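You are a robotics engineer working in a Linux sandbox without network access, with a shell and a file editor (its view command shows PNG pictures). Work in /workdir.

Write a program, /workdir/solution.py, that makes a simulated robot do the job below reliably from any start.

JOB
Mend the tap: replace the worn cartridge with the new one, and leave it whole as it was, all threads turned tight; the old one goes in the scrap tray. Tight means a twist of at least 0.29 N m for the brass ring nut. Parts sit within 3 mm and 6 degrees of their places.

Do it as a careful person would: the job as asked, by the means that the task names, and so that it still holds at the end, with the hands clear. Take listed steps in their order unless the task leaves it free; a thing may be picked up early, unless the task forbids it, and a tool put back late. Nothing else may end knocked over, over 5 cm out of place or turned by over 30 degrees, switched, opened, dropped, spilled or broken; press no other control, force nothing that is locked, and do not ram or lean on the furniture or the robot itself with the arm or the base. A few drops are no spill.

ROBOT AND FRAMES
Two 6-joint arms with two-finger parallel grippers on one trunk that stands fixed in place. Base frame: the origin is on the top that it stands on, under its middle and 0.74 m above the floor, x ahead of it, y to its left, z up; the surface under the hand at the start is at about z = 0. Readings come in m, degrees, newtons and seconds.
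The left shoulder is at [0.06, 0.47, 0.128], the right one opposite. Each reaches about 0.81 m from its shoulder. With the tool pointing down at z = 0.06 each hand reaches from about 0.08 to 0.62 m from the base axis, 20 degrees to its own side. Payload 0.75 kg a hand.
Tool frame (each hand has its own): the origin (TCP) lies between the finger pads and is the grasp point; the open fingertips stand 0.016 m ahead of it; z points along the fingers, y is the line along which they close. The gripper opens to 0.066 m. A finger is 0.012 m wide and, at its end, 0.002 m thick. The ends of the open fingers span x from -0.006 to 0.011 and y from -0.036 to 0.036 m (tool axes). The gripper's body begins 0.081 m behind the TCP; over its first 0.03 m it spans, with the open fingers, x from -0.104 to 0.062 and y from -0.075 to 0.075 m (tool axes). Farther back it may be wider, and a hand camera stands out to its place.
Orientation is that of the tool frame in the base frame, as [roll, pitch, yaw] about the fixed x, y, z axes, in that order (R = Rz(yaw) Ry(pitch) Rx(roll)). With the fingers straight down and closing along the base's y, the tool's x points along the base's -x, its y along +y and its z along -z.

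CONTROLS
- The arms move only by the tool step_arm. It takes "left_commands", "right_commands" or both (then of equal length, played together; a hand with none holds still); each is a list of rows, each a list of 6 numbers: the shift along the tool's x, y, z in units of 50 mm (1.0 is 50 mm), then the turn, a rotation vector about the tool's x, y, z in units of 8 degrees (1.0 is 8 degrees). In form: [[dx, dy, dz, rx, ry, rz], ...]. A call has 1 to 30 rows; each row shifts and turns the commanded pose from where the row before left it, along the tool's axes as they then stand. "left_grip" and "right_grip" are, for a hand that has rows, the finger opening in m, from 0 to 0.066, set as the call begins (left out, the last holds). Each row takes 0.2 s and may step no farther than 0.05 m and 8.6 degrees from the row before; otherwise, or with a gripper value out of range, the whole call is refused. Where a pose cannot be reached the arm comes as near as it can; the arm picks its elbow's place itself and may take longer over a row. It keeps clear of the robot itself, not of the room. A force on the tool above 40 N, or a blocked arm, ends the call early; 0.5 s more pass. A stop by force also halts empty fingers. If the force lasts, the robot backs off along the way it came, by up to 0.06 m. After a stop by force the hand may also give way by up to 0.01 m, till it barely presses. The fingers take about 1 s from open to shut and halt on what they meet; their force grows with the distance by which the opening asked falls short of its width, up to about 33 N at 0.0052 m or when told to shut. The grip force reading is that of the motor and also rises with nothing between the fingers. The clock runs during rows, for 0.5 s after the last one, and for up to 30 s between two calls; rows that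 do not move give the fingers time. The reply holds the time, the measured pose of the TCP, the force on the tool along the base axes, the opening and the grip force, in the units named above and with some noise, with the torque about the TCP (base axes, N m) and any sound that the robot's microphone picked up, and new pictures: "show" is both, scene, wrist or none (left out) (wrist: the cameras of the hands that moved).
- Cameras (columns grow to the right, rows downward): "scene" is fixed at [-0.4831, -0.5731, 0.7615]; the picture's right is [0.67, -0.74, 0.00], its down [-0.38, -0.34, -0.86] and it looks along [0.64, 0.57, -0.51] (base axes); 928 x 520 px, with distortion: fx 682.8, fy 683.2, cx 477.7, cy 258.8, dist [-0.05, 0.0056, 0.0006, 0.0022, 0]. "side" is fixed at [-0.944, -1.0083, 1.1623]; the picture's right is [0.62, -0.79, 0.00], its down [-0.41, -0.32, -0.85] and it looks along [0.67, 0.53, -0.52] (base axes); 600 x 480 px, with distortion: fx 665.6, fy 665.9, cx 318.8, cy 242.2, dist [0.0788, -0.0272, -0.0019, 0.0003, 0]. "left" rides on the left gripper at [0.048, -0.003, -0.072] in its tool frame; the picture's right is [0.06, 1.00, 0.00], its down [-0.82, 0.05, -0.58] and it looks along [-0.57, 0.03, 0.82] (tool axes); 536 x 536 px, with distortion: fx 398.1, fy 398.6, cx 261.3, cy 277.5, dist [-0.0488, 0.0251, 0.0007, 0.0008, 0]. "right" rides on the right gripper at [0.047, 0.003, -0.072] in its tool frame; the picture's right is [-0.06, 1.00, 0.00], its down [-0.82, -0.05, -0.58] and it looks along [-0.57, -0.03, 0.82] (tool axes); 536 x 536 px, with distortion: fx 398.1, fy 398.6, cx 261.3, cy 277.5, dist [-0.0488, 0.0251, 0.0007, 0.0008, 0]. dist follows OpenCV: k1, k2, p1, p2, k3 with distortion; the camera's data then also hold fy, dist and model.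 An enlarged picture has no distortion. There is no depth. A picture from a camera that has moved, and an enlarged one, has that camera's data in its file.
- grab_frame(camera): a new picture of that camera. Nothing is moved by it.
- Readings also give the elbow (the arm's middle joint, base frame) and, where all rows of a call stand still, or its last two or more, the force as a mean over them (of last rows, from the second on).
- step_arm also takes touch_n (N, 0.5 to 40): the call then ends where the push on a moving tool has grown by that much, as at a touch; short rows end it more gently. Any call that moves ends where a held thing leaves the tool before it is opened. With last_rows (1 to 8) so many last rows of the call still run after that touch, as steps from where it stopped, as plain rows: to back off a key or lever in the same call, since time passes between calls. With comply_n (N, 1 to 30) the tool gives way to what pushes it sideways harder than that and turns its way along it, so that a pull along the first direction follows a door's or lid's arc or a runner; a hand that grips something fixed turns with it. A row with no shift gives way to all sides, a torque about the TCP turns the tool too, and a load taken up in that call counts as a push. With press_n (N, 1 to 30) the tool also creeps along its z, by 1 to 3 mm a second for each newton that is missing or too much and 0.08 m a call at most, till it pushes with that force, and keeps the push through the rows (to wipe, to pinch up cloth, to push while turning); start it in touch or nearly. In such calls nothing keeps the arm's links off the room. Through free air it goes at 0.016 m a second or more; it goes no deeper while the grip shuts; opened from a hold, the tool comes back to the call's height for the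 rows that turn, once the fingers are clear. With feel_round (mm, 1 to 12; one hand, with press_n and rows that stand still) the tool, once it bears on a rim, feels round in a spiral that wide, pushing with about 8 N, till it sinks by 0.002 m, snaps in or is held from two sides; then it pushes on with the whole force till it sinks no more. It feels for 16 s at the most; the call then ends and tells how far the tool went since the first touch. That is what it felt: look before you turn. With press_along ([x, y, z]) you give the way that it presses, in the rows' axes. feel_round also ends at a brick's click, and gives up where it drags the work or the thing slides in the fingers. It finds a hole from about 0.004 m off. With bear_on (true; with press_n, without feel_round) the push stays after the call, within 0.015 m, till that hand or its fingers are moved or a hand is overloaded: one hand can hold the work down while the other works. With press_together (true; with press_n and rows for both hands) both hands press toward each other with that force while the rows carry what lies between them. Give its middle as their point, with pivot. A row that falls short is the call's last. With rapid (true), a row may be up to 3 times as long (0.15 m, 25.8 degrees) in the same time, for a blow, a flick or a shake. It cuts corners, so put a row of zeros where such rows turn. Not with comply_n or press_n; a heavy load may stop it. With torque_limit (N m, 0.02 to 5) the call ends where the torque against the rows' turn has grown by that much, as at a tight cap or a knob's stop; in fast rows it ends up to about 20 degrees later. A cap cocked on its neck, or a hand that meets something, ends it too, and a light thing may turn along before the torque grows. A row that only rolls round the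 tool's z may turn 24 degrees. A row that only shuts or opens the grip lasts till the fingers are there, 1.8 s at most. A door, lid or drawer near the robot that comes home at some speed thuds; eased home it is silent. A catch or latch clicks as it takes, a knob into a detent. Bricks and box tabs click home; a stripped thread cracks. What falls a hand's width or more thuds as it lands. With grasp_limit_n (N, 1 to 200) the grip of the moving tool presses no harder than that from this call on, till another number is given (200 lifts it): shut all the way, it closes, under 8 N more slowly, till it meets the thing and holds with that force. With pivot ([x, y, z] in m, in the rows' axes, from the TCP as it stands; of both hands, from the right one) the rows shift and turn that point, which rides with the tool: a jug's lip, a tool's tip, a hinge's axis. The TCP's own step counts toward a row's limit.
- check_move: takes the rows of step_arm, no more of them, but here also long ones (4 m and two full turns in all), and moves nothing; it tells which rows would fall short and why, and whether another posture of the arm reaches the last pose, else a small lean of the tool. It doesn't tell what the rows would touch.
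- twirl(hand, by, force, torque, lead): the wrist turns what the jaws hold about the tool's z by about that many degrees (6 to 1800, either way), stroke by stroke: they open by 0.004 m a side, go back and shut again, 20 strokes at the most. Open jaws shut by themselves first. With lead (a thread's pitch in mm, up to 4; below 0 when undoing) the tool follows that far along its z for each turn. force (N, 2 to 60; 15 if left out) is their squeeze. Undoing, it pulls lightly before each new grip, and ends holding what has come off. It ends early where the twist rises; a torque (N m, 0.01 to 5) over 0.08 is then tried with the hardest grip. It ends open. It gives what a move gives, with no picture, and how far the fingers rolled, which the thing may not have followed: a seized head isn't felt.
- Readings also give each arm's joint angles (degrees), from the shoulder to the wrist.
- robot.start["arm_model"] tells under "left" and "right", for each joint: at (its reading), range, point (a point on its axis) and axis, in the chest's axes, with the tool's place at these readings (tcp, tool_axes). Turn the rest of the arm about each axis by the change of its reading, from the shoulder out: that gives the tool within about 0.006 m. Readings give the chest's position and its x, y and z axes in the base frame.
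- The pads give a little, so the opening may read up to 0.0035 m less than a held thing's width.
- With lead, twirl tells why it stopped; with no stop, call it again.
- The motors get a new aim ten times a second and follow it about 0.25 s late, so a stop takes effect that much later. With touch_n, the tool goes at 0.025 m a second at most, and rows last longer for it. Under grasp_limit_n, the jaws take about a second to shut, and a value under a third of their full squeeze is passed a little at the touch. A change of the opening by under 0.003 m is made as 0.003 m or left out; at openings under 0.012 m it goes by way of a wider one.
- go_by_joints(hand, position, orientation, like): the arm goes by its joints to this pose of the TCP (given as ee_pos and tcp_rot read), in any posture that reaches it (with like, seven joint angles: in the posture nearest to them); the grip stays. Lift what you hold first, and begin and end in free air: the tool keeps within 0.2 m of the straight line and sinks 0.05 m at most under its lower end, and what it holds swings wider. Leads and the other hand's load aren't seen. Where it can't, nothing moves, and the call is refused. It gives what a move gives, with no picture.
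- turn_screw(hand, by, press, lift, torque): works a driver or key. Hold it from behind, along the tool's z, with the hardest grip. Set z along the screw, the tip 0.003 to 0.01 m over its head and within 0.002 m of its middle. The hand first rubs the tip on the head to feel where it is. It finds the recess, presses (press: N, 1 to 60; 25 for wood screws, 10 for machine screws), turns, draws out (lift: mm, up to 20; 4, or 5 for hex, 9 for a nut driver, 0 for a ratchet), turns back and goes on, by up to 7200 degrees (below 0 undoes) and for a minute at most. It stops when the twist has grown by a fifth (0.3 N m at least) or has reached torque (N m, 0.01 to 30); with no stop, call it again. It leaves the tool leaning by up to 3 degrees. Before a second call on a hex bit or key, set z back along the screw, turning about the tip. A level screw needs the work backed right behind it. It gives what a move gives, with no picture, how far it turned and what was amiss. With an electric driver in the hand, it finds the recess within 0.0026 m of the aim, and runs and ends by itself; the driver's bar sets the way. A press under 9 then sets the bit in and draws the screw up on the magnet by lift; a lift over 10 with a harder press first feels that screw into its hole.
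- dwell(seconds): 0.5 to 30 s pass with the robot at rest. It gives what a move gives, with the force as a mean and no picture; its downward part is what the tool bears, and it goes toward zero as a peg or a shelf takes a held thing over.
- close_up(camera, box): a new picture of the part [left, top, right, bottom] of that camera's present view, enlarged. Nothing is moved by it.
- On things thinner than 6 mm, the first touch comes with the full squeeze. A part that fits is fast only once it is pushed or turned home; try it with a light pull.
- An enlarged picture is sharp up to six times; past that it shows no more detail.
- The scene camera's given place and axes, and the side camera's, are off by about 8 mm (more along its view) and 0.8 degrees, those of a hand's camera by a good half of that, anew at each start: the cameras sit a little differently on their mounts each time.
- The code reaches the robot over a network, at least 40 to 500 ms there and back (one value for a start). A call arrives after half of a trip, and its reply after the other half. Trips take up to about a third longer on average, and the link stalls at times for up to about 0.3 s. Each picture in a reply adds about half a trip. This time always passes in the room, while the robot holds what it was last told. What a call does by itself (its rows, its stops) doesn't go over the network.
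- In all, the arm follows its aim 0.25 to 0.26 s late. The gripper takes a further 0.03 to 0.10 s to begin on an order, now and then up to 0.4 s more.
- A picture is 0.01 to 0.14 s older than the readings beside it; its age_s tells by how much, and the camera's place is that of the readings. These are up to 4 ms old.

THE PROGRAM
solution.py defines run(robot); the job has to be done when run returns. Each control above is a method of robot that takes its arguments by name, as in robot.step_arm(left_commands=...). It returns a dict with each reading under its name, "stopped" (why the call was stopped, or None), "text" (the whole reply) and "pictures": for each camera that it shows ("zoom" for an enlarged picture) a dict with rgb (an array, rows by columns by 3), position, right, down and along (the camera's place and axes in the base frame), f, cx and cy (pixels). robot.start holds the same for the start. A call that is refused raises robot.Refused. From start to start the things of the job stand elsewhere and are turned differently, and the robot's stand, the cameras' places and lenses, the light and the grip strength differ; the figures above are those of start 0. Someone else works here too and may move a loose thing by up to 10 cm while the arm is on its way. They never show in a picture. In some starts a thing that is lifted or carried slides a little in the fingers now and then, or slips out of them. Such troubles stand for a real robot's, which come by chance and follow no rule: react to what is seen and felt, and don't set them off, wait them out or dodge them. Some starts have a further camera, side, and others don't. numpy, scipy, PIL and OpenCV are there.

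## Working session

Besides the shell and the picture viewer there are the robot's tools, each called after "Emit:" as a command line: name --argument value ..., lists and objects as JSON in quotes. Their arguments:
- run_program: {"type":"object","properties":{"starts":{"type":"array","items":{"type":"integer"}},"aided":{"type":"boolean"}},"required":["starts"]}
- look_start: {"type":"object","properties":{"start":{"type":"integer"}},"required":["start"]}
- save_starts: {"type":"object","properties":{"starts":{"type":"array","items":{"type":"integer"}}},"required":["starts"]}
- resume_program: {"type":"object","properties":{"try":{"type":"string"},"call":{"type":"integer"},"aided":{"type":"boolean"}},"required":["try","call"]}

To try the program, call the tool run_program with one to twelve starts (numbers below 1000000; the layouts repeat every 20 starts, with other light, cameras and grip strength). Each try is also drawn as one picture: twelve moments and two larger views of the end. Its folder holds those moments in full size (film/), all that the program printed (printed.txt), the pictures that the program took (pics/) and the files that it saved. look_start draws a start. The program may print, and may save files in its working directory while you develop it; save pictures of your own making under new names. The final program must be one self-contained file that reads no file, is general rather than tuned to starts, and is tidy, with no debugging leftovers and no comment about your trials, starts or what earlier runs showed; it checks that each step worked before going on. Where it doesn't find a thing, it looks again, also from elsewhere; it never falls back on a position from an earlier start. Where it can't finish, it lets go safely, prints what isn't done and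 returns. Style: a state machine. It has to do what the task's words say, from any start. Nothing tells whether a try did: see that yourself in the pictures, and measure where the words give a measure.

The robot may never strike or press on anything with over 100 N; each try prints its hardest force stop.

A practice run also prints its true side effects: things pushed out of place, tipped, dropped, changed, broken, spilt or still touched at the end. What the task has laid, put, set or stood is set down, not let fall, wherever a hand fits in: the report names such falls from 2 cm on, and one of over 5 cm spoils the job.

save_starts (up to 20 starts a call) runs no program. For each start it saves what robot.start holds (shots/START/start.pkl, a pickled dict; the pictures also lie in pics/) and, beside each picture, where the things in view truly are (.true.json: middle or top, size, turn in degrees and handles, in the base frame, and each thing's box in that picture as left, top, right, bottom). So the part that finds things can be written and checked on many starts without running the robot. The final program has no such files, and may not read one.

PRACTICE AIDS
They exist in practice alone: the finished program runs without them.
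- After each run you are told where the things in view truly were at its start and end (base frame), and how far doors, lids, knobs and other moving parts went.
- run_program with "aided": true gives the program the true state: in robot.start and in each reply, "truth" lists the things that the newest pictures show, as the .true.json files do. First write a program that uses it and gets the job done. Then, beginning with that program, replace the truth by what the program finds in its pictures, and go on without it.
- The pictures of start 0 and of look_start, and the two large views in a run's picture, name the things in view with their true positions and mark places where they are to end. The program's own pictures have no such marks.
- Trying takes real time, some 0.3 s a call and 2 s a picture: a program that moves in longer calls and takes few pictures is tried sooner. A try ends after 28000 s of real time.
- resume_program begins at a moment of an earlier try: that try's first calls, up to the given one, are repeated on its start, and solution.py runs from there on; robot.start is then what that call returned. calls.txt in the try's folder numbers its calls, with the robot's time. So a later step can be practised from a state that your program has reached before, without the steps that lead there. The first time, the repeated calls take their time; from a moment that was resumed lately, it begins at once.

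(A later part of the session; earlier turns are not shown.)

View /tmp/a.png

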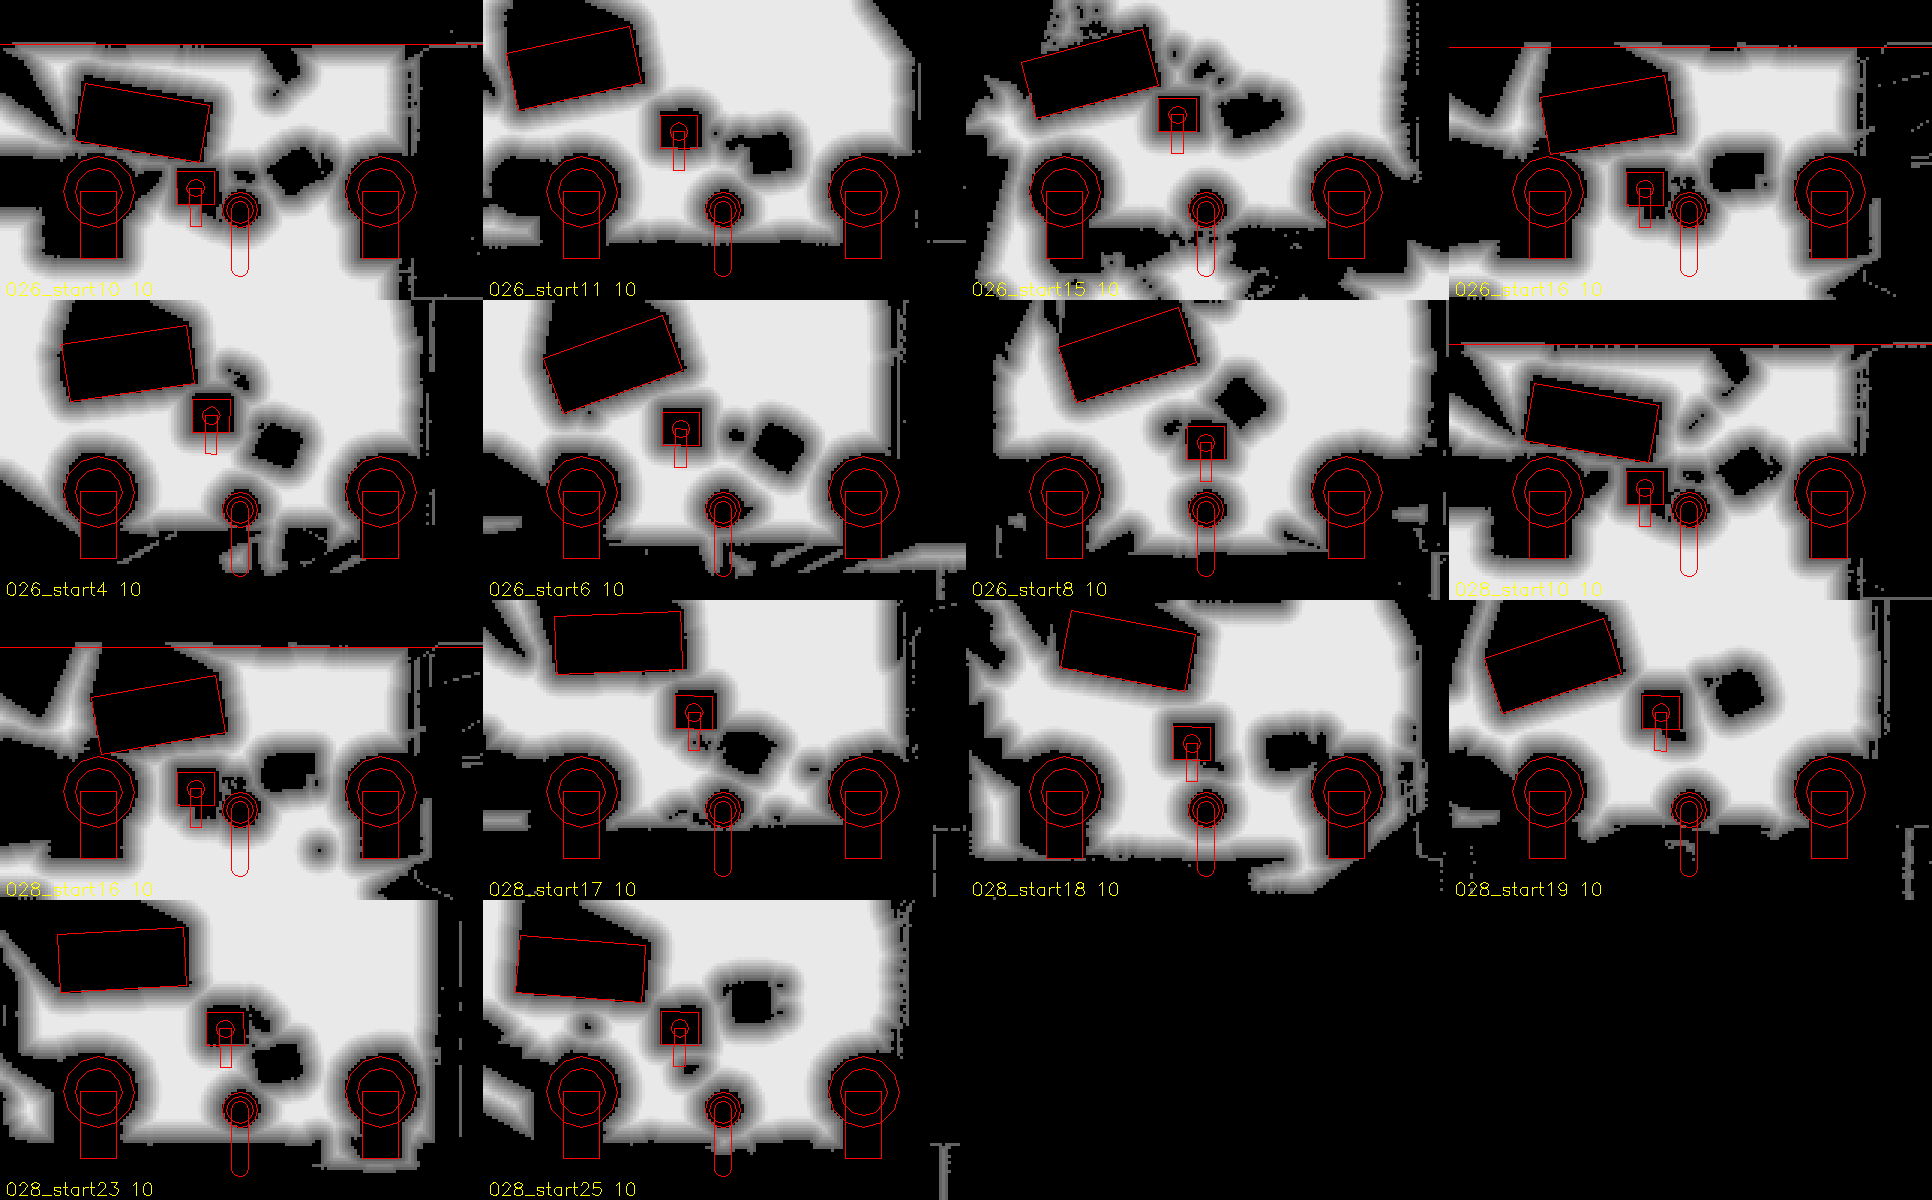

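```bash
cd /workdir; for r in 16 17; do grep -B32 -A12 "TROUBLE press_home" runs/028_start$r/log.txt | cut -c1-130; echo ------; done; sed -n '/== take_off button/,/== lay_down/p' runs/028_start18/log.txt | cut -c1-150 | head -50
```

```text
      step [  0.3  -5.4 138.9] tilt[-0.1 -0.4] hd-90 load 7.0 F 21.8 w22.4
    push to 135.4 (7,) left 3.5 [  0.3  -5.4 138.9] tilt[-0.1 -0.4] hd-90 F 21.8 held [ 0.2 -1.3 80.5] tilt[0.  0.5] hd180
      step [  0.3  -5.3 138.8] tilt[-0.1 -0.4] hd-90 load 20.0 F 28.1 w22.4
    push to 135.4 (18, 'snap', 0.002) left 3.4 [  0.3  -5.3 138.8] tilt[-0.1 -0.4] hd-90 F 28.1 held [ 0.2 -1.2 80.4] tilt[0.  0.5
      step [  0.2  -5.5 138.7] tilt[-0.1 -0.1] hd-90 load 0.0 F -2.9 w22.4
      step [  0.2  -5.4 138.7] tilt[-0.1 -0.1] hd-90 load 0.0 F -4.9 w22.4
    grip 45 -> 44.5 0.0
== press_home new cartridge t639 cpu29
    travel left [ -0.5  -2.1 207. ] tilt[0.  0.6] hd-90 t640
    settle [ -0.2  -3.  167.7] tilt[0. 0.] hd-90 miss [-0.2  0.4 -0.3]
      step [ -0.2  -3.7 164.8] tilt[-0.1 -0.3] hd-90 load 0.0 F 0.9 w26.6
      step [  0.7  -3.  163.7] tilt[-0.1 -0.3] hd-90 load 0.0 F 2.1 w26.6
      step [  1.1  -4.1 163. ] tilt[-0.1 -0.5] hd-90 load 1.2 F 2.3 w26.6
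      step [  0.8  -2.4 160.3] tilt[-0.   0.1] hd-90 load 1.4 F 1.1 w26.6
      step [  0.4  -3.  158.6] tilt[ 0.1 -0. ] hd-90 load 0.2 F 2.1 w26.6
      step [ -0.1  -3.4 157.1] tilt[-0.  -0.1] hd-90 load 1.3 F 2.4 w26.6
      step [  1.1  -3.9 154.4] tilt[-0.  -0.2] hd-90 load 1.5 F 2.5 w26.6
      step [  0.9  -3.6 152.5] tilt[-0.  -0.1] hd-90 load 1.6 F 2.4 w26.6
      step [  1.1  -3.5 150.2] tilt[-0.  -0.1] hd-90 load 1.5 F 2.6 w26.6
      step [  1.   -4.5 147.3] tilt[-0.  -0.2] hd-90 load 1.8 F 2.5 w26.6
      step [  0.8  -4.2 145.1] tilt[-0.  -0.3] hd-90 load 1.6 F 2.1 w26.6
      step [  0.6  -3.7 143.2] tilt[-0. -0.] hd-90 load 1.2 F 1.8 w26.6
      step [  0.6  -3.3 141.4] tilt[ 0.1 -0. ] hd-90 load 0.9 F 2.0 w26.6
      step [ -0.1  -3.4 138.8] tilt[-0.1 -0. ] hd-90 load 1.2 F 2.1 w26.6
      step [  0.6  -3.5 137.2] tilt[-0.1 -0.1] hd-90 load 1.2 F 2.6 w26.6
      step [  0.6  -3.1 135.5] tilt[-0.1 -0. ] hd-90 load 1.7 F 2.5 w26.6
      step [  0.8  -3.3 133.8] tilt[-0.1 -0. ] hd-90 load 1.6 F 4.1 w26.6
      step [  0.7  -3.3 133.7] tilt[ 0.1 -0.1] hd-90 load 3.2 F 13.4 w26.6
      step [  0.7  -3.3 133.8] tilt[ 0.  -0.1] hd-90 load 12.5 F 18.2 w26.2
      step [  0.7  -3.3 133.8] tilt[ 0.  -0.1] hd-90 load 17.3 F 27.3 w26.2
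    ! t667 stopped in row 3 (left hand): the force on the tool passed its limit at 42 N (the readings are from after the stop); th
    FORGET [ 0.3  2.1  1.5 -0.1 -0.5  0. ] [ 88.4  -3.7 112.7  -1.9  70.8  -2.9]
TROUBLE press_home: the left arm was stopped: stopped in row 3 (left hand): the force on the tool passed its limit at 42 N (the re
== recover new cartridge t667 cpu29
    grip 48 -> 48.6 0.0
== take_off new cartridge t672 cpu29
    travel left [ -0.3  -1.3 185.5] tilt[0.1 0. ] hd-90 t673
    settle [ -0.4  -0.2 156.9] tilt[0.1 0.5] hd-90 miss [-0.4 -0.2 -1.1]
    settle [  0.2   0.  137.2] tilt[ 0. -0.] hd-90 miss [ 0.2  0.  -0.8]
    grip 0 -> 22.4 31.3
      step [  0.2   1.4 140.4] tilt[0.  0.6] hd-90 load -0.0 F -15.0 w22.4
      step [  0.1   2.2 150.7] tilt[-0. -0.] hd-90 load -12.0 F -15.2 w22.4
      step [  0.1   1.7 161.1] tilt[ 0.1 -0.4] hd-90 load -12.2 F -12.8 w22.4
      step [  0.2  -0.4 171.5] tilt[ 0.  -0.5] hd-90 load -9.8 F -3.4 w22.4
    push to 168.4 (25,) left -3.2 [  0.2  -0.4 171.5] tilt[ 0.  -0.5] hd-90 F -3.4 held [  0.2  -0.9 116.2] tilt[-0.   0.5] hd90
------
      step [ -0.2   1.9 160.2] tilt[ 0.  -0.2] hd-60 load 18.0 F 17.7 w22.4
    push to 136.7 (18, 'snap', 0.002) left 23.5 [ -0.2   1.9 160.2] tilt[ 0.  -0.2] hd-60 F 17.7 held [  0.8   0.1 100.5] tilt[-0.
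      step [ -0.3   1.7 160.1] tilt[-0.1 -0.3] hd-60 load 0.0 F -6.5 w22.4
      step [ -0.3   1.7 160.1] tilt[-0.1 -0.3] hd-60 load 0.0 F -7.6 w22.4
    grip 45 -> 44.6 0.0
== press_home new cartridge t747 cpu36
    travel left [  2.2  -0.4 216.1] tilt[ 0.4 -0.7] hd-60 t749
    settle [  1.5  -3.3 167.2] tilt[-0.1  0. ] hd-60 miss [-0.2 -0.3 -0.8]
      step [  1.7  -3.7 165. ] tilt[-0.1 -0. ] hd-60 load 0.0 F 2.3 w26.5
      step [  1.2  -2.8 163.4] tilt[-0.2  0.1] hd-60 load 0.0 F 2.0 w26.5
      step [  1.1  -3.  159.7] tilt[-0.1 -0. ] hd-60 load 0.0 F 1.9 w26.5
      step [  0.7  -2.3 157.3] tilt[-0.2  0.2] hd-60 load 0.0 F 0.1 w26.5
      step [  1.   -2.7 157.1] tilt[-0.1  0.2] hd-60 load 0.0 F 1.5 w26.5
      step [  1.3  -2.7 156.8] tilt[-0.   0.1] hd-60 load 1.0 F 1.8 w26.5
      step [  1.3  -2.4 153.9] tilt[ 0. -0.] hd-60 load 2.0 F 2.5 w26.5
      step [  1.1  -2.5 153.2] tilt[ 0. -0.] hd-60 load 0.1 F 7.8 w26.5
      step [  1.4  -2.8 153.1] tilt[ 0.1 -0.1] hd-60 load 5.4 F 13.6 w26.5
      step [  1.2  -2.6 153. ] tilt[ 0.1 -0.1] hd-60 load 11.2 F 16.4 w26.5
      step [  1.2  -2.6 152.8] tilt[ 0.1 -0.1] hd-60 load 14.1 F 18.1 w26.5
      step [  1.6  -3.2 151.3] tilt[ 0.1 -0.1] hd-60 load 15.8 F 19.5 w26.5
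      step [  1.8  -3.2 149.1] tilt[ 0. -0.] hd-60 load 17.1 F 20.4 w26.5
      step [  1.7  -3.3 147.2] tilt[-0. -0.] hd-60 load 18.1 F 20.4 w26.5
      step [  1.7  -3.4 145.9] tilt[ 0.  -0.1] hd-60 load 18.1 F 20.4 w26.5
      step [  1.6  -3.1 144.3] tilt[ 0.1 -0.1] hd-60 load 18.0 F 20.5 w26.5
      step [  1.7  -3.3 139.3] tilt[-0.2  0.3] hd-60 load 18.2 F 18.4 w26.5
      step [  1.5  -3.1 139.2] tilt[ 0.1 -0.2] hd-60 load 16.1 F 16.0 w26.5
      step [  1.4  -3.3 136.5] tilt[ 0.  -0.1] hd-60 load 17.1 F 20.3 w26.5
      step [  1.7  -3.1 134.2] tilt[ 0.1 -0.3] hd-60 load 18.0 F 21.3 w26.5
      step [  1.7  -3.1 134.1] tilt[ 0.1 -0.2] hd-60 load 19.0 F 20.8 w26.5
      step [  1.7  -3.1 134. ] tilt[ 0.1 -0.2] hd-60 load 20.0 F 28.9 w26.5
    ! t780 stopped in row 3 (left hand): the force on the tool passed its limit at 40 N (the readings are from after the stop); th
    FORGET [-0.   2.9  1.5 -0.1 -0.1 -0.2] [53.7 20.9 79.2  1.5 81.6 -4.2]
TROUBLE press_home: the left arm was stopped: stopped in row 3 (left hand): the force on the tool passed its limit at 40 N (the re
== recover new cartridge t780 cpu36
    grip 48 -> 48.6 0.1
== take_off new cartridge t785 cpu36
    travel left [  0.3  -0.  183.7] tilt[-0.2  0.4] hd-60 t786
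    settle [  0.4   0.1 159.3] tilt[ 0.1 -0.2] hd-60 miss [0.4 0.1 1.3]
    settle [  0.6   0.  137.6] tilt[ 0.1 -0. ] hd-60 miss [ 0.6  0.  -0.4]
    grip 0 -> 22.4 31.2
      step [  0.2   0.5 141.1] tilt[-0.   0.4] hd-60 load -0.0 F -17.3 w22.4
      step [  0.3  -0.2 147.7] tilt[-0.3  0.4] hd-60 load -14.3 F -18.3 w22.4
      step [  0.6  -0.8 153.2] tilt[-0.2  0.4] hd-60 load -15.3 F -18.1 w22.4
      step [  1.   -0.9 158.9] tilt[-0.1  0.4] hd-60 load -15.1 F -15.8 w22.4
      step [  1.8  -2.3 178.9] tilt[ 1.1 -1.6] hd-60 load -12.8 F -7.3 w22.4
------
== take_off button t185 cpu18
    travel left [ -1.7  -0.9 209.4] tilt[0.4 0. ] hd-75 t190
    settle [  0.5   0.1 206.6] tilt[-0.2 -0.1] hd-75 miss [0.5 0.1 1.1]
    settle [  0.2  -0.  185. ] tilt[ 0.  -0.1] hd-75 miss [ 0.2 -0.  -0.5]
    grip 0 -> 20.5 33.0
    ! t201 None ['heard: pop']
      step [ -0.1   1.  193.1] tilt[-0.2  0.3] hd-75 load -0.0 F -5.1 w20.5
    push to 193.0 (25,) left -0.2 [ -0.1   1.  193.1] tilt[-0.2  0.3] hd-75 F -5.1 held [ -0.1   0.9 168.2] tilt[ 0.2 -0.3] hd105
      step [  0.    0.8 193.3] tilt[-0.2  0.2] hd-75 load 0.0 F -0.3 w20.5
      step [  0.    0.8 193.4] tilt[-0.2  0.2] hd-75 load 0.0 F -0.2 w20.5
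    part#35 0.31 d [1.5 0.4 0.2] [ 0.   0.  -0.1] at [  1.5   0.4 140.2] tilt[0. 0.] hd-0 tilt 0 [([0.22, 0.051, 0.219], 0.21, -90.0, 4)]
    part#35 0.64 d [0.2 0.3 0.9] [ 0.   0.  -0.9] at [  0.2   0.3 191.2] tilt[0. 0.] hd-1 tilt 0 [([0.22, 0.051, 0.219], 0.21, -90.0, 4)]
    settle [ -0.3   0.  208.8] tilt[ 0.1 -0. ] hd-75 miss [-0.3  0.   1.3]
      step [  0.1  -0.4 204.3] tilt[ 0.1 -0.1] hd-75 load 0.0 F 1.0 w20.5
      step [ -0.1  -0.7 202.1] tilt[ 0.2 -0.2] hd-75 load 0.0 F 1.3 w20.5
      step [  0.3  -1.1 200.5] tilt[ 0.2 -0.3] hd-75 load 0.3 F 6.4 w20.5
      step [  0.1  -0.5 199.1] tilt[ 0.1 -0.4] hd-75 load 5.4 F 8.6 w20.5
      step [ -0.1   0.5 191.4] tilt[-0.2  0.3] hd-75 load 7.6 F 2.4 w20.5
      step [  0.1  -0.1 186.2] tilt[-0.1  0.1] hd-75 load 1.4 F 0.7 w20.5
      step [  0.    0.2 186.1] tilt[ 0.2 -0.4] hd-75 load 0.0 F 3.2 w20.5
      step [  0.    0.2 186.1] tilt[ 0.1 -0.4] hd-75 load 2.2 F 4.7 w20.5
      step [  0.    0.2 186. ] tilt[ 0.1 -0.4] hd-75 load 3.8 F 5.6 w20.5
      step [  0.    0.2 186. ] tilt[ 0.1 -0.4] hd-75 load 4.8 F 5.4 w20.5
      step [  0.    0.2 186. ] tilt[ 0.1 -0.4] hd-75 load 5.8 F 6.6 w20.5
      step [  0.1   0.1 186. ] tilt[ 0.1 -0.4] hd-75 load 6.8 F 8.2 w20.5
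      step [  0.2   0.1 186. ] tilt[ 0.1 -0.4] hd-75 load 7.8 F 9.7 w20.5
      step [  0.2   0.1 185.9] tilt[ 0.1 -0.4] hd-75 load 8.8 F 14.1 w20.5
    ! t244 None ['heard: snap']
      step [  0.3   0.6 184.7] tilt[ 0.  -0.2] hd-75 load 13.1 F 14.4 w20.5
    push to 180.5 (18, 'snap') left 4.2 [  0.3   0.6 184.7] tilt[ 0.  -0.2] hd-75 F 14.4 held [  0.4   0.3 159.8] tilt[-0.   0.2] hd105
      step [  0.3   0.4 184.7] tilt[ 0.  -0.1] hd-75 load 0.0 F -2.6 w20.5
      step [  0.3   0.4 184.7] tilt[ 0.  -0.1] hd-75 load 0.0 F -4.7 w20.5
TROUBLE take_off: the lever comes off with the button t248
== recover button t248 cpu19
    grip 42 -> 42.2 0.1
== take_off button t253 cpu19
    travel left [  0.3  -2.9 208.5] tilt[-0.2  0.2] hd-75 t255
    settle [  0.3  -0.3 205.7] tilt[ 0.1 -0.1] hd-75 miss [ 0.3 -0.3  0.2]
    settle [  0.    0.4 184.7] tilt[ 0.1 -0. ] hd-75 miss [ 0.   0.4 -0.8]
    grip 0 -> 20.5 32.9
    ! t267 None ['heard: pop']
      step [ -0.7   2.9 192. ] tilt[0.  0.5] hd-75 load -0.0 F -2.9 w20.5
    push to 192.4 (25,) left 0.3 [ -0.7   2.9 192. ] tilt[0.  0.5] hd-75 F -2.9 held [ -0.4   2.  167.7] tilt[-0.  -0.5] hd105
      step [  0.1   0.9 192.3] tilt[ 0.2 -0.1] hd-75 load 0.0 F -0.3 w20.5
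      step [ -0.4   2.3 194.3] tilt[0.2 0.3] hd-75 load 0.0 F -3.3 w20.5
    part#36 0.70 d [ 0.5 -0.4  0.1] [0.  0.  1.1] at [  0.5  -0.3 140.1] tilt[0. 0.] hd1 tilt 0 [([0.22, 0.05, 0.222], 0.214, -88.0, 1)]
    part#36 0.17 d [-1.2  3.6 -0.3] [ 0.   0.  -0.1] at [ -1.3   3.6 192.8] tilt[0. 0.] hd-0 tilt 0 [([0.22, 0.05, 0.222], 0.214, -88.0, 1)]
    held#37 1.00  d [-1.2 -0.   0.6] [-0.  -0.3 -0. ] tilt 0 [([0.22, 0.05, 0.222], 0.214, -88.0, 1)]
== lay_down button t274 cpu19
```

```bash
cd /workdir; cat dev/tloc.py | head -50; grep -h "MADE OUT" runs/02[68]*/log.txt | sed 's/  */ /g' | cut -c1-140 | grep -v "46 0.[89]" | head -40; sed -n '/TROUBLE lay_down/,/== take_off/p' runs/028_start17/log.txt | grep -v "step\|settle" | cut -c1-170 | head -60
```

```text
import sys,time,itertools
sys.path.insert(0,'/workdir/dev')
from crop import *
SEAT={'dome':0.1,'ring nut':0.103,'button':0.16,'lever':0.14,'white ring':0.123,'new cartridge':0.082,'worn cartridge':0.082}
ims=[]; rng=np.random.default_rng(0)
only=sys.argv[1].split(',')
for run in sys.argv[2:]:
    R=load(run)
    for part,es in itertools.groupby([e for e in R if e['state']=='dropped'],key=lambda e:e['part']):
        if only!=['all'] and part not in only: continue
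        es=list(es)[:3]; t=true(es[0]); c=np.array(t['centre']); S=SHAPES[part]; views=[V(e) for e in es]; t0=time.time()
        if c[2]>0.08:
            top=es[0]['tap'][:3,3]+UP*(SEAT[part]+S.height/2+0.012)
            G=[frame(top-apply(p,UP*S.height/2))@p for p in S.strewn(S.perches(),0)]
            share,P=make_out(views,S,G,0.02,0.02,4*DEG)
        else:
            p=c*[1,1,0]+np.r_[rng.uniform(-.01,.01,2),0.018*(t['foot_top_z'][0]>0.015)]; doubt=0.018+norm(S.middle[:2])
            share,P=make_out(views,S,S.strewn(S.rests(),p),doubt,0.014,0)
            if share<0.5:
                print(' (%.2f)'%share); share,P=make_out(views,S,S.strewn(S.rests(),p+UP*0.008),doubt,0.02,12*DEG)
        box=np.array([-0.0365,0,0.017]) if part=='lever' else S.middle
        print(run,part,'share %.2f'%share,'err',np.round((apply(P,box)-c)*1e3,1),'tilt %.0f true %d'%(tilt_of(P)/DEG,t['tilt']),'%.0fs'%(time.time()-t0),flush=True)
        for e in es: ims.append(crop(e,frame(),half=0.07 if part=='lever' else 0.045 if part!='button' else 0.025,size=320,point=c,outline=S.seen_in(frame(),P)))
        ims+= [ims[-1]*0]*(3-len(es))
sheet(ims,'/tmp/a.png',cols=6,size=320)
 MADE OUT [63, 64, 65] 118 0.50 [ 72.8 150.8 121.5] tilt 16 cpu 3 [([0.307, 0.001, 0.038], 0)]
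 MADE OUT [79, 80, 81] 118 0.48 [ 71.9 148.1 118. ] tilt 13 cpu 3 [([0.307, 0.001, 0.038], 0)]
 MADE OUT [82, 83, 84] 46 0.33 [ 83.3 -154. 24. ] tilt 90 cpu 2 [([0.307, 0.001, 0.038], 0)]
 MADE OUT [85, 86, 87] 46 0.30 [ 71.8 148.3 105. ] tilt 0 cpu 2 [([0.307, 0.001, 0.038], 0)]
 MADE OUT [88, 89, 90] 46 0.28 [ 78.6 128.8 66. ] tilt 0 cpu 2 [([0.307, 0.001, 0.038], 0)]
 MADE OUT [91, 92, 93] 46 0.33 [ 67.6 161.2 59. ] tilt 0 cpu 2 [([0.307, 0.001, 0.038], 0)]
 MADE OUT [94, 95, 96] 46 0.37 [ 92.3 104.8 15.5] tilt 90 cpu 2 [([0.307, 0.001, 0.038], 0)]
 MADE OUT [97, 98, 99] 46 0.32 [ 75.3 160.4 71.5] tilt 0 cpu 2 [([0.307, 0.001, 0.038], 0)]
 MADE OUT [101, 102, 103] 46 0.00 [365.6 -53.2 5.5] tilt 90 cpu 1 [([0.307, 0.001, 0.038], 0)]
 MADE OUT [109, 110, 111] 46 0.26 [ 318. -611.9 0.5] tilt 90 cpu 1 [([0.307, 0.001, 0.038], 0)]
 MADE OUT [112, 113] 46 0.25 [ 122.3 -629.1 19. ] tilt 90 cpu 1 [([0.307, 0.001, 0.038], 0)]
 MADE OUT [115] 46 0.41 [-48.3 44. 31.5] tilt 90 cpu 0 [([0.307, 0.001, 0.038], 0)]
 MADE OUT [65, 66, 67] 46 0.73 [160.1 73.9 15. ] tilt 90 cpu 1 [([0.156, 0.078, 0.018], 90)]
 MADE OUT [90, 91, 92] 180 0.74 [210.7 204.2 16.5] tilt 0 cpu 6 [([0.219, 0.198, 0.017], 0)]
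 MADE OUT [30, 31, 32] 46 0.77 [134.4 120. 39. ] tilt 0 cpu 1 [([0.134, 0.126, 0.038], 0)]
TROUBLE lay_down: the left arm was stopped: stopped in row 6 (left hand): the held thing left the tool; the commanded pose is now the measured one t610
== recover new cartridge t610 cpu30
    grip 0 -> 0.0 24.2
    grip 22 -> 21.9 0.1
== find new cartridge t616 cpu30
    travel left [-135.1  -35.3  239.8] tilt[-0.1 -0.3] hd23 t621
    strays#64 [array([167.3,  72.7])]
    travel left [-204.2   -7.2  164.5] tilt[ 0.2 -0.1] hd-20 t624
    travel left [-172.    24.3  165.4] tilt[-0.2  0. ] hd-74 t627
    travel left [-114.8  -46.8  164.6] tilt[0.  0.5] hd150 t632
  MADE OUT [65, 66, 67] 46 0.73 [160.1  73.9  15. ] tilt 90 cpu 1 [([0.156, 0.078, 0.018], 90)]
== pick_up new cartridge t632 cpu32
  WAY left grip 158 lean 38 (x+0.57 y+0.21) from tilt 90 cpu32
    travel left [-216.6    1.6   69.4] tilt[ 29.9 -17.3] hd167 t637
    part#68 0.79 d [-0.2  2.6  0.9] [ 0.  -0.   1.2] at [-128.5  -28.6   15.9] tilt[-55.9  12.5] hd-103 tilt 90 [([0.156, 0.078, 0.018], -0.003, 77.0, 90)]
    part#69 0.78 d [ 0.2 -0.2 -0.4] [-0.   0.  -0.2] at [-128.3  -28.7   15.4] tilt[-55.9  12.7] hd-103 tilt 90 [([0.156, 0.078, 0.018], -0.003, 77.0, 90)]
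    grip 0 -> 22.7 30.8
    held#70 0.64  d [0.1 0.6 1.2] [-0.  -0.3  0.7] tilt 90 [([0.157, 0.08, 0.047], 0.026, 77.0, 90)]
== lay_down new cartridge t648 cpu33
  PLACE left [299.9 348.   56.4] lean 54 (x-0.81 y-0.01) tilt 0 cpu33
    travel left [-26.5 254.1  79.3] tilt[ -0.1 -45.8] hd-90 t656
    held#71 0.60  d [0.3 0.3 1. ] [-0.   0.1  0.2] tilt 1 [([0.288, 0.345, 0.058], 0.02, 179.0, 1)]
    push to 36.4 (3,) left 22.1 [-23.4 251.9  58.5] tilt[  0.5 -46.7] hd-89 F 15.6 held [-23.2 243.3   2.2] tilt[0.1 0.5] hd1
    grip 45 -> 44.8 0.0
== find new cartridge t668 cpu33
    travel left [-57.5 261.4 237.1] tilt[-0.8  0.5] hd-28 t674
    strays#72 [array([302. , 335.7]), array([779.6, -99.4])]
    travel left [-69.  218.1 166.3] tilt[-0.2 -0.2] hd26 t677
    travel left [-67.2 264.1 166. ] tilt[ 0.2 -0.1] hd-29 t680
    travel left [-28.1 290.4 162.8] tilt[-0.1 -0. ] hd-84 t683
  MADE OUT [73, 74, 75] 46 0.86 [300.3 337.3  37.5] tilt 0 cpu 1 [([0.291, 0.341, 0.038], 0)]
== pick_up new cartridge t683 cpu35
  WAY left grip 0 lean 0 (x-0.00 y+0.00) from tilt 0 cpu35
    travel left [-27.  242.3 125.4] tilt[-0.1 -0.1] hd34 t689
    part#76 0.84 d [0.1 0.8 1.8] [0. 0. 0.] at [-25.2 242.5   1.8] tilt[0. 0.] hd-146 tilt 0 [([0.291, 0.341, 0.038], 0.0, 180.0, 0)]
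    part#77 0.88 d [ 0.1 -0.3  0.1] [-0.  -0.  -0.2] at [-25.1 242.1   1.9] tilt[0. 0.] hd-146 tilt 0 [([0.291, 0.341, 0.038], 0.0, 180.0, 0)]
    grip 0 -> 22.4 31.2
    held#78 0.72  d [-1.3  0.1  0.7] [-0.1 -0.7 -0.1] tilt 0 [([0.291, 0.342, 0.069], 0.031, 180.0, 0)]
== put_on new cartridge t708 cpu36
    travel left [ -1.    0.7 183.1] tilt[-0.5  0.7] hd-60 t713
    held#79 0.67  d [-0.9  0.   3.4] [-0.1 -0.1 -0. ] tilt 1 [([0.319, 0.1, 0.162], 0.124, 86.0, 1)]
    push to 136.7 (7,) left 29.3 [ -0.6   2.1 166. ] tilt[ 0.2 -0.5] hd-60 F 8.5 held [  0.6   0.  106.3] tilt[-0.3  0.5] hd120
    push to 136.7 (18, 'snap', 0.002) left 23.5 [ -0.2   1.9 160.2] tilt[ 0.  -0.2] hd-60 F 17.7 held [  0.8   0.1 100.5] tilt[-0.2  0.3] hd120
    grip 45 -> 44.6 0.0
== press_home new cartridge t747 cpu36
    travel left [  2.2  -0.4 216.1] tilt[ 0.4 -0.7] hd-60 t749
    ! t780 stopped in row 3 (left hand): the force on the tool passed its limit at 40 N (the readings are from after the stop); the commanded pose is now the measured one
    FORGET [-0.   2.9  1.5 -0.1 -0.1 -0.2] [53.7 20.9 79.2  1.5 81.6 -4.2]
TROUBLE press_home: the left arm was stopped: stopped in row 3 (left hand): the force on the tool passed its limit at 40 N (the readings are from after the stop); the com
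== recover new cartridge t780 cpu36
    grip 48 -> 48.6 0.1
== take_off new cartridge t785 cpu36
```

```bash
cd /workdir; grep -l dropped runs/*/log.txt | tr '\n' ' '; timeout 550 python3 dev/tloc.py all 024_start20 024_start21 024_start22 024_start28 024_start30 024_start31 024_start34 2>&1 | cut -c5-110
```

```text
start20 button share 0.89 err [ 6.8 -9.   0.6] tilt 53 true 53 3s
start20 lever share 0.68 err [-2.7 -7.3 -3. ] tilt 176 true 176 6s
start20 dome share 0.82 err [ 2.7 -8.3 -1. ] tilt 24 true 23 3s
start21 button share 0.81 err [-3.9 -1.5  0.7] tilt 11 true 0 4s
start22 button share 0.81 err [-2.8 -2.  -0.3] tilt 90 true 90 3s
start22 lever share 0.68 err [-3.6 -2.6 -2.5] tilt 0 true 0 5s
start22 dome share 0.90 err [-3.1 -2.2  0. ] tilt 30 true 31 3s
16)
start28 button share 0.20 err [ 3.7 25.  14.8] tilt 36 true 0 9s
43)
start28 lever share 0.57 err [-30.2  30.9 -33.9] tilt 101 true 141 14s
start28 dome share 0.86 err [ 1.8 -2.5  0.5] tilt 33 true 32 3s
start30 lever share 0.76 err [ 2.6 -0.7 -2.5] tilt 176 true 176 5s
start31 button share 0.85 err [-9.6 -0.1 -0.7] tilt 180 true 180 3s
start31 lever share 0.63 err [-6.5 -2.3 -2.5] tilt 90 true 90 6s
start31 dome share 0.83 err [-10.2  -4.4  -1.2] tilt 90 true 90 1s
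start31 white ring share 0.85 err [-9.4 -3.9 -0.5] tilt 0 true 180 1s
start31 ring nut share 0.78 err [-7.2 -2.  -1.5] tilt 48 true 49 4s
45)
start34 button share 0.44 err [-1.  -1.1  1.7] tilt 55 true 53 9s
start34 lever share 0.78 err [-0.5 -0.5 -3. ] tilt 176 true 176 6s
start34 dome share 0.77 err [ 4.   1.6 -0.2] tilt 90 true 90 1s
```

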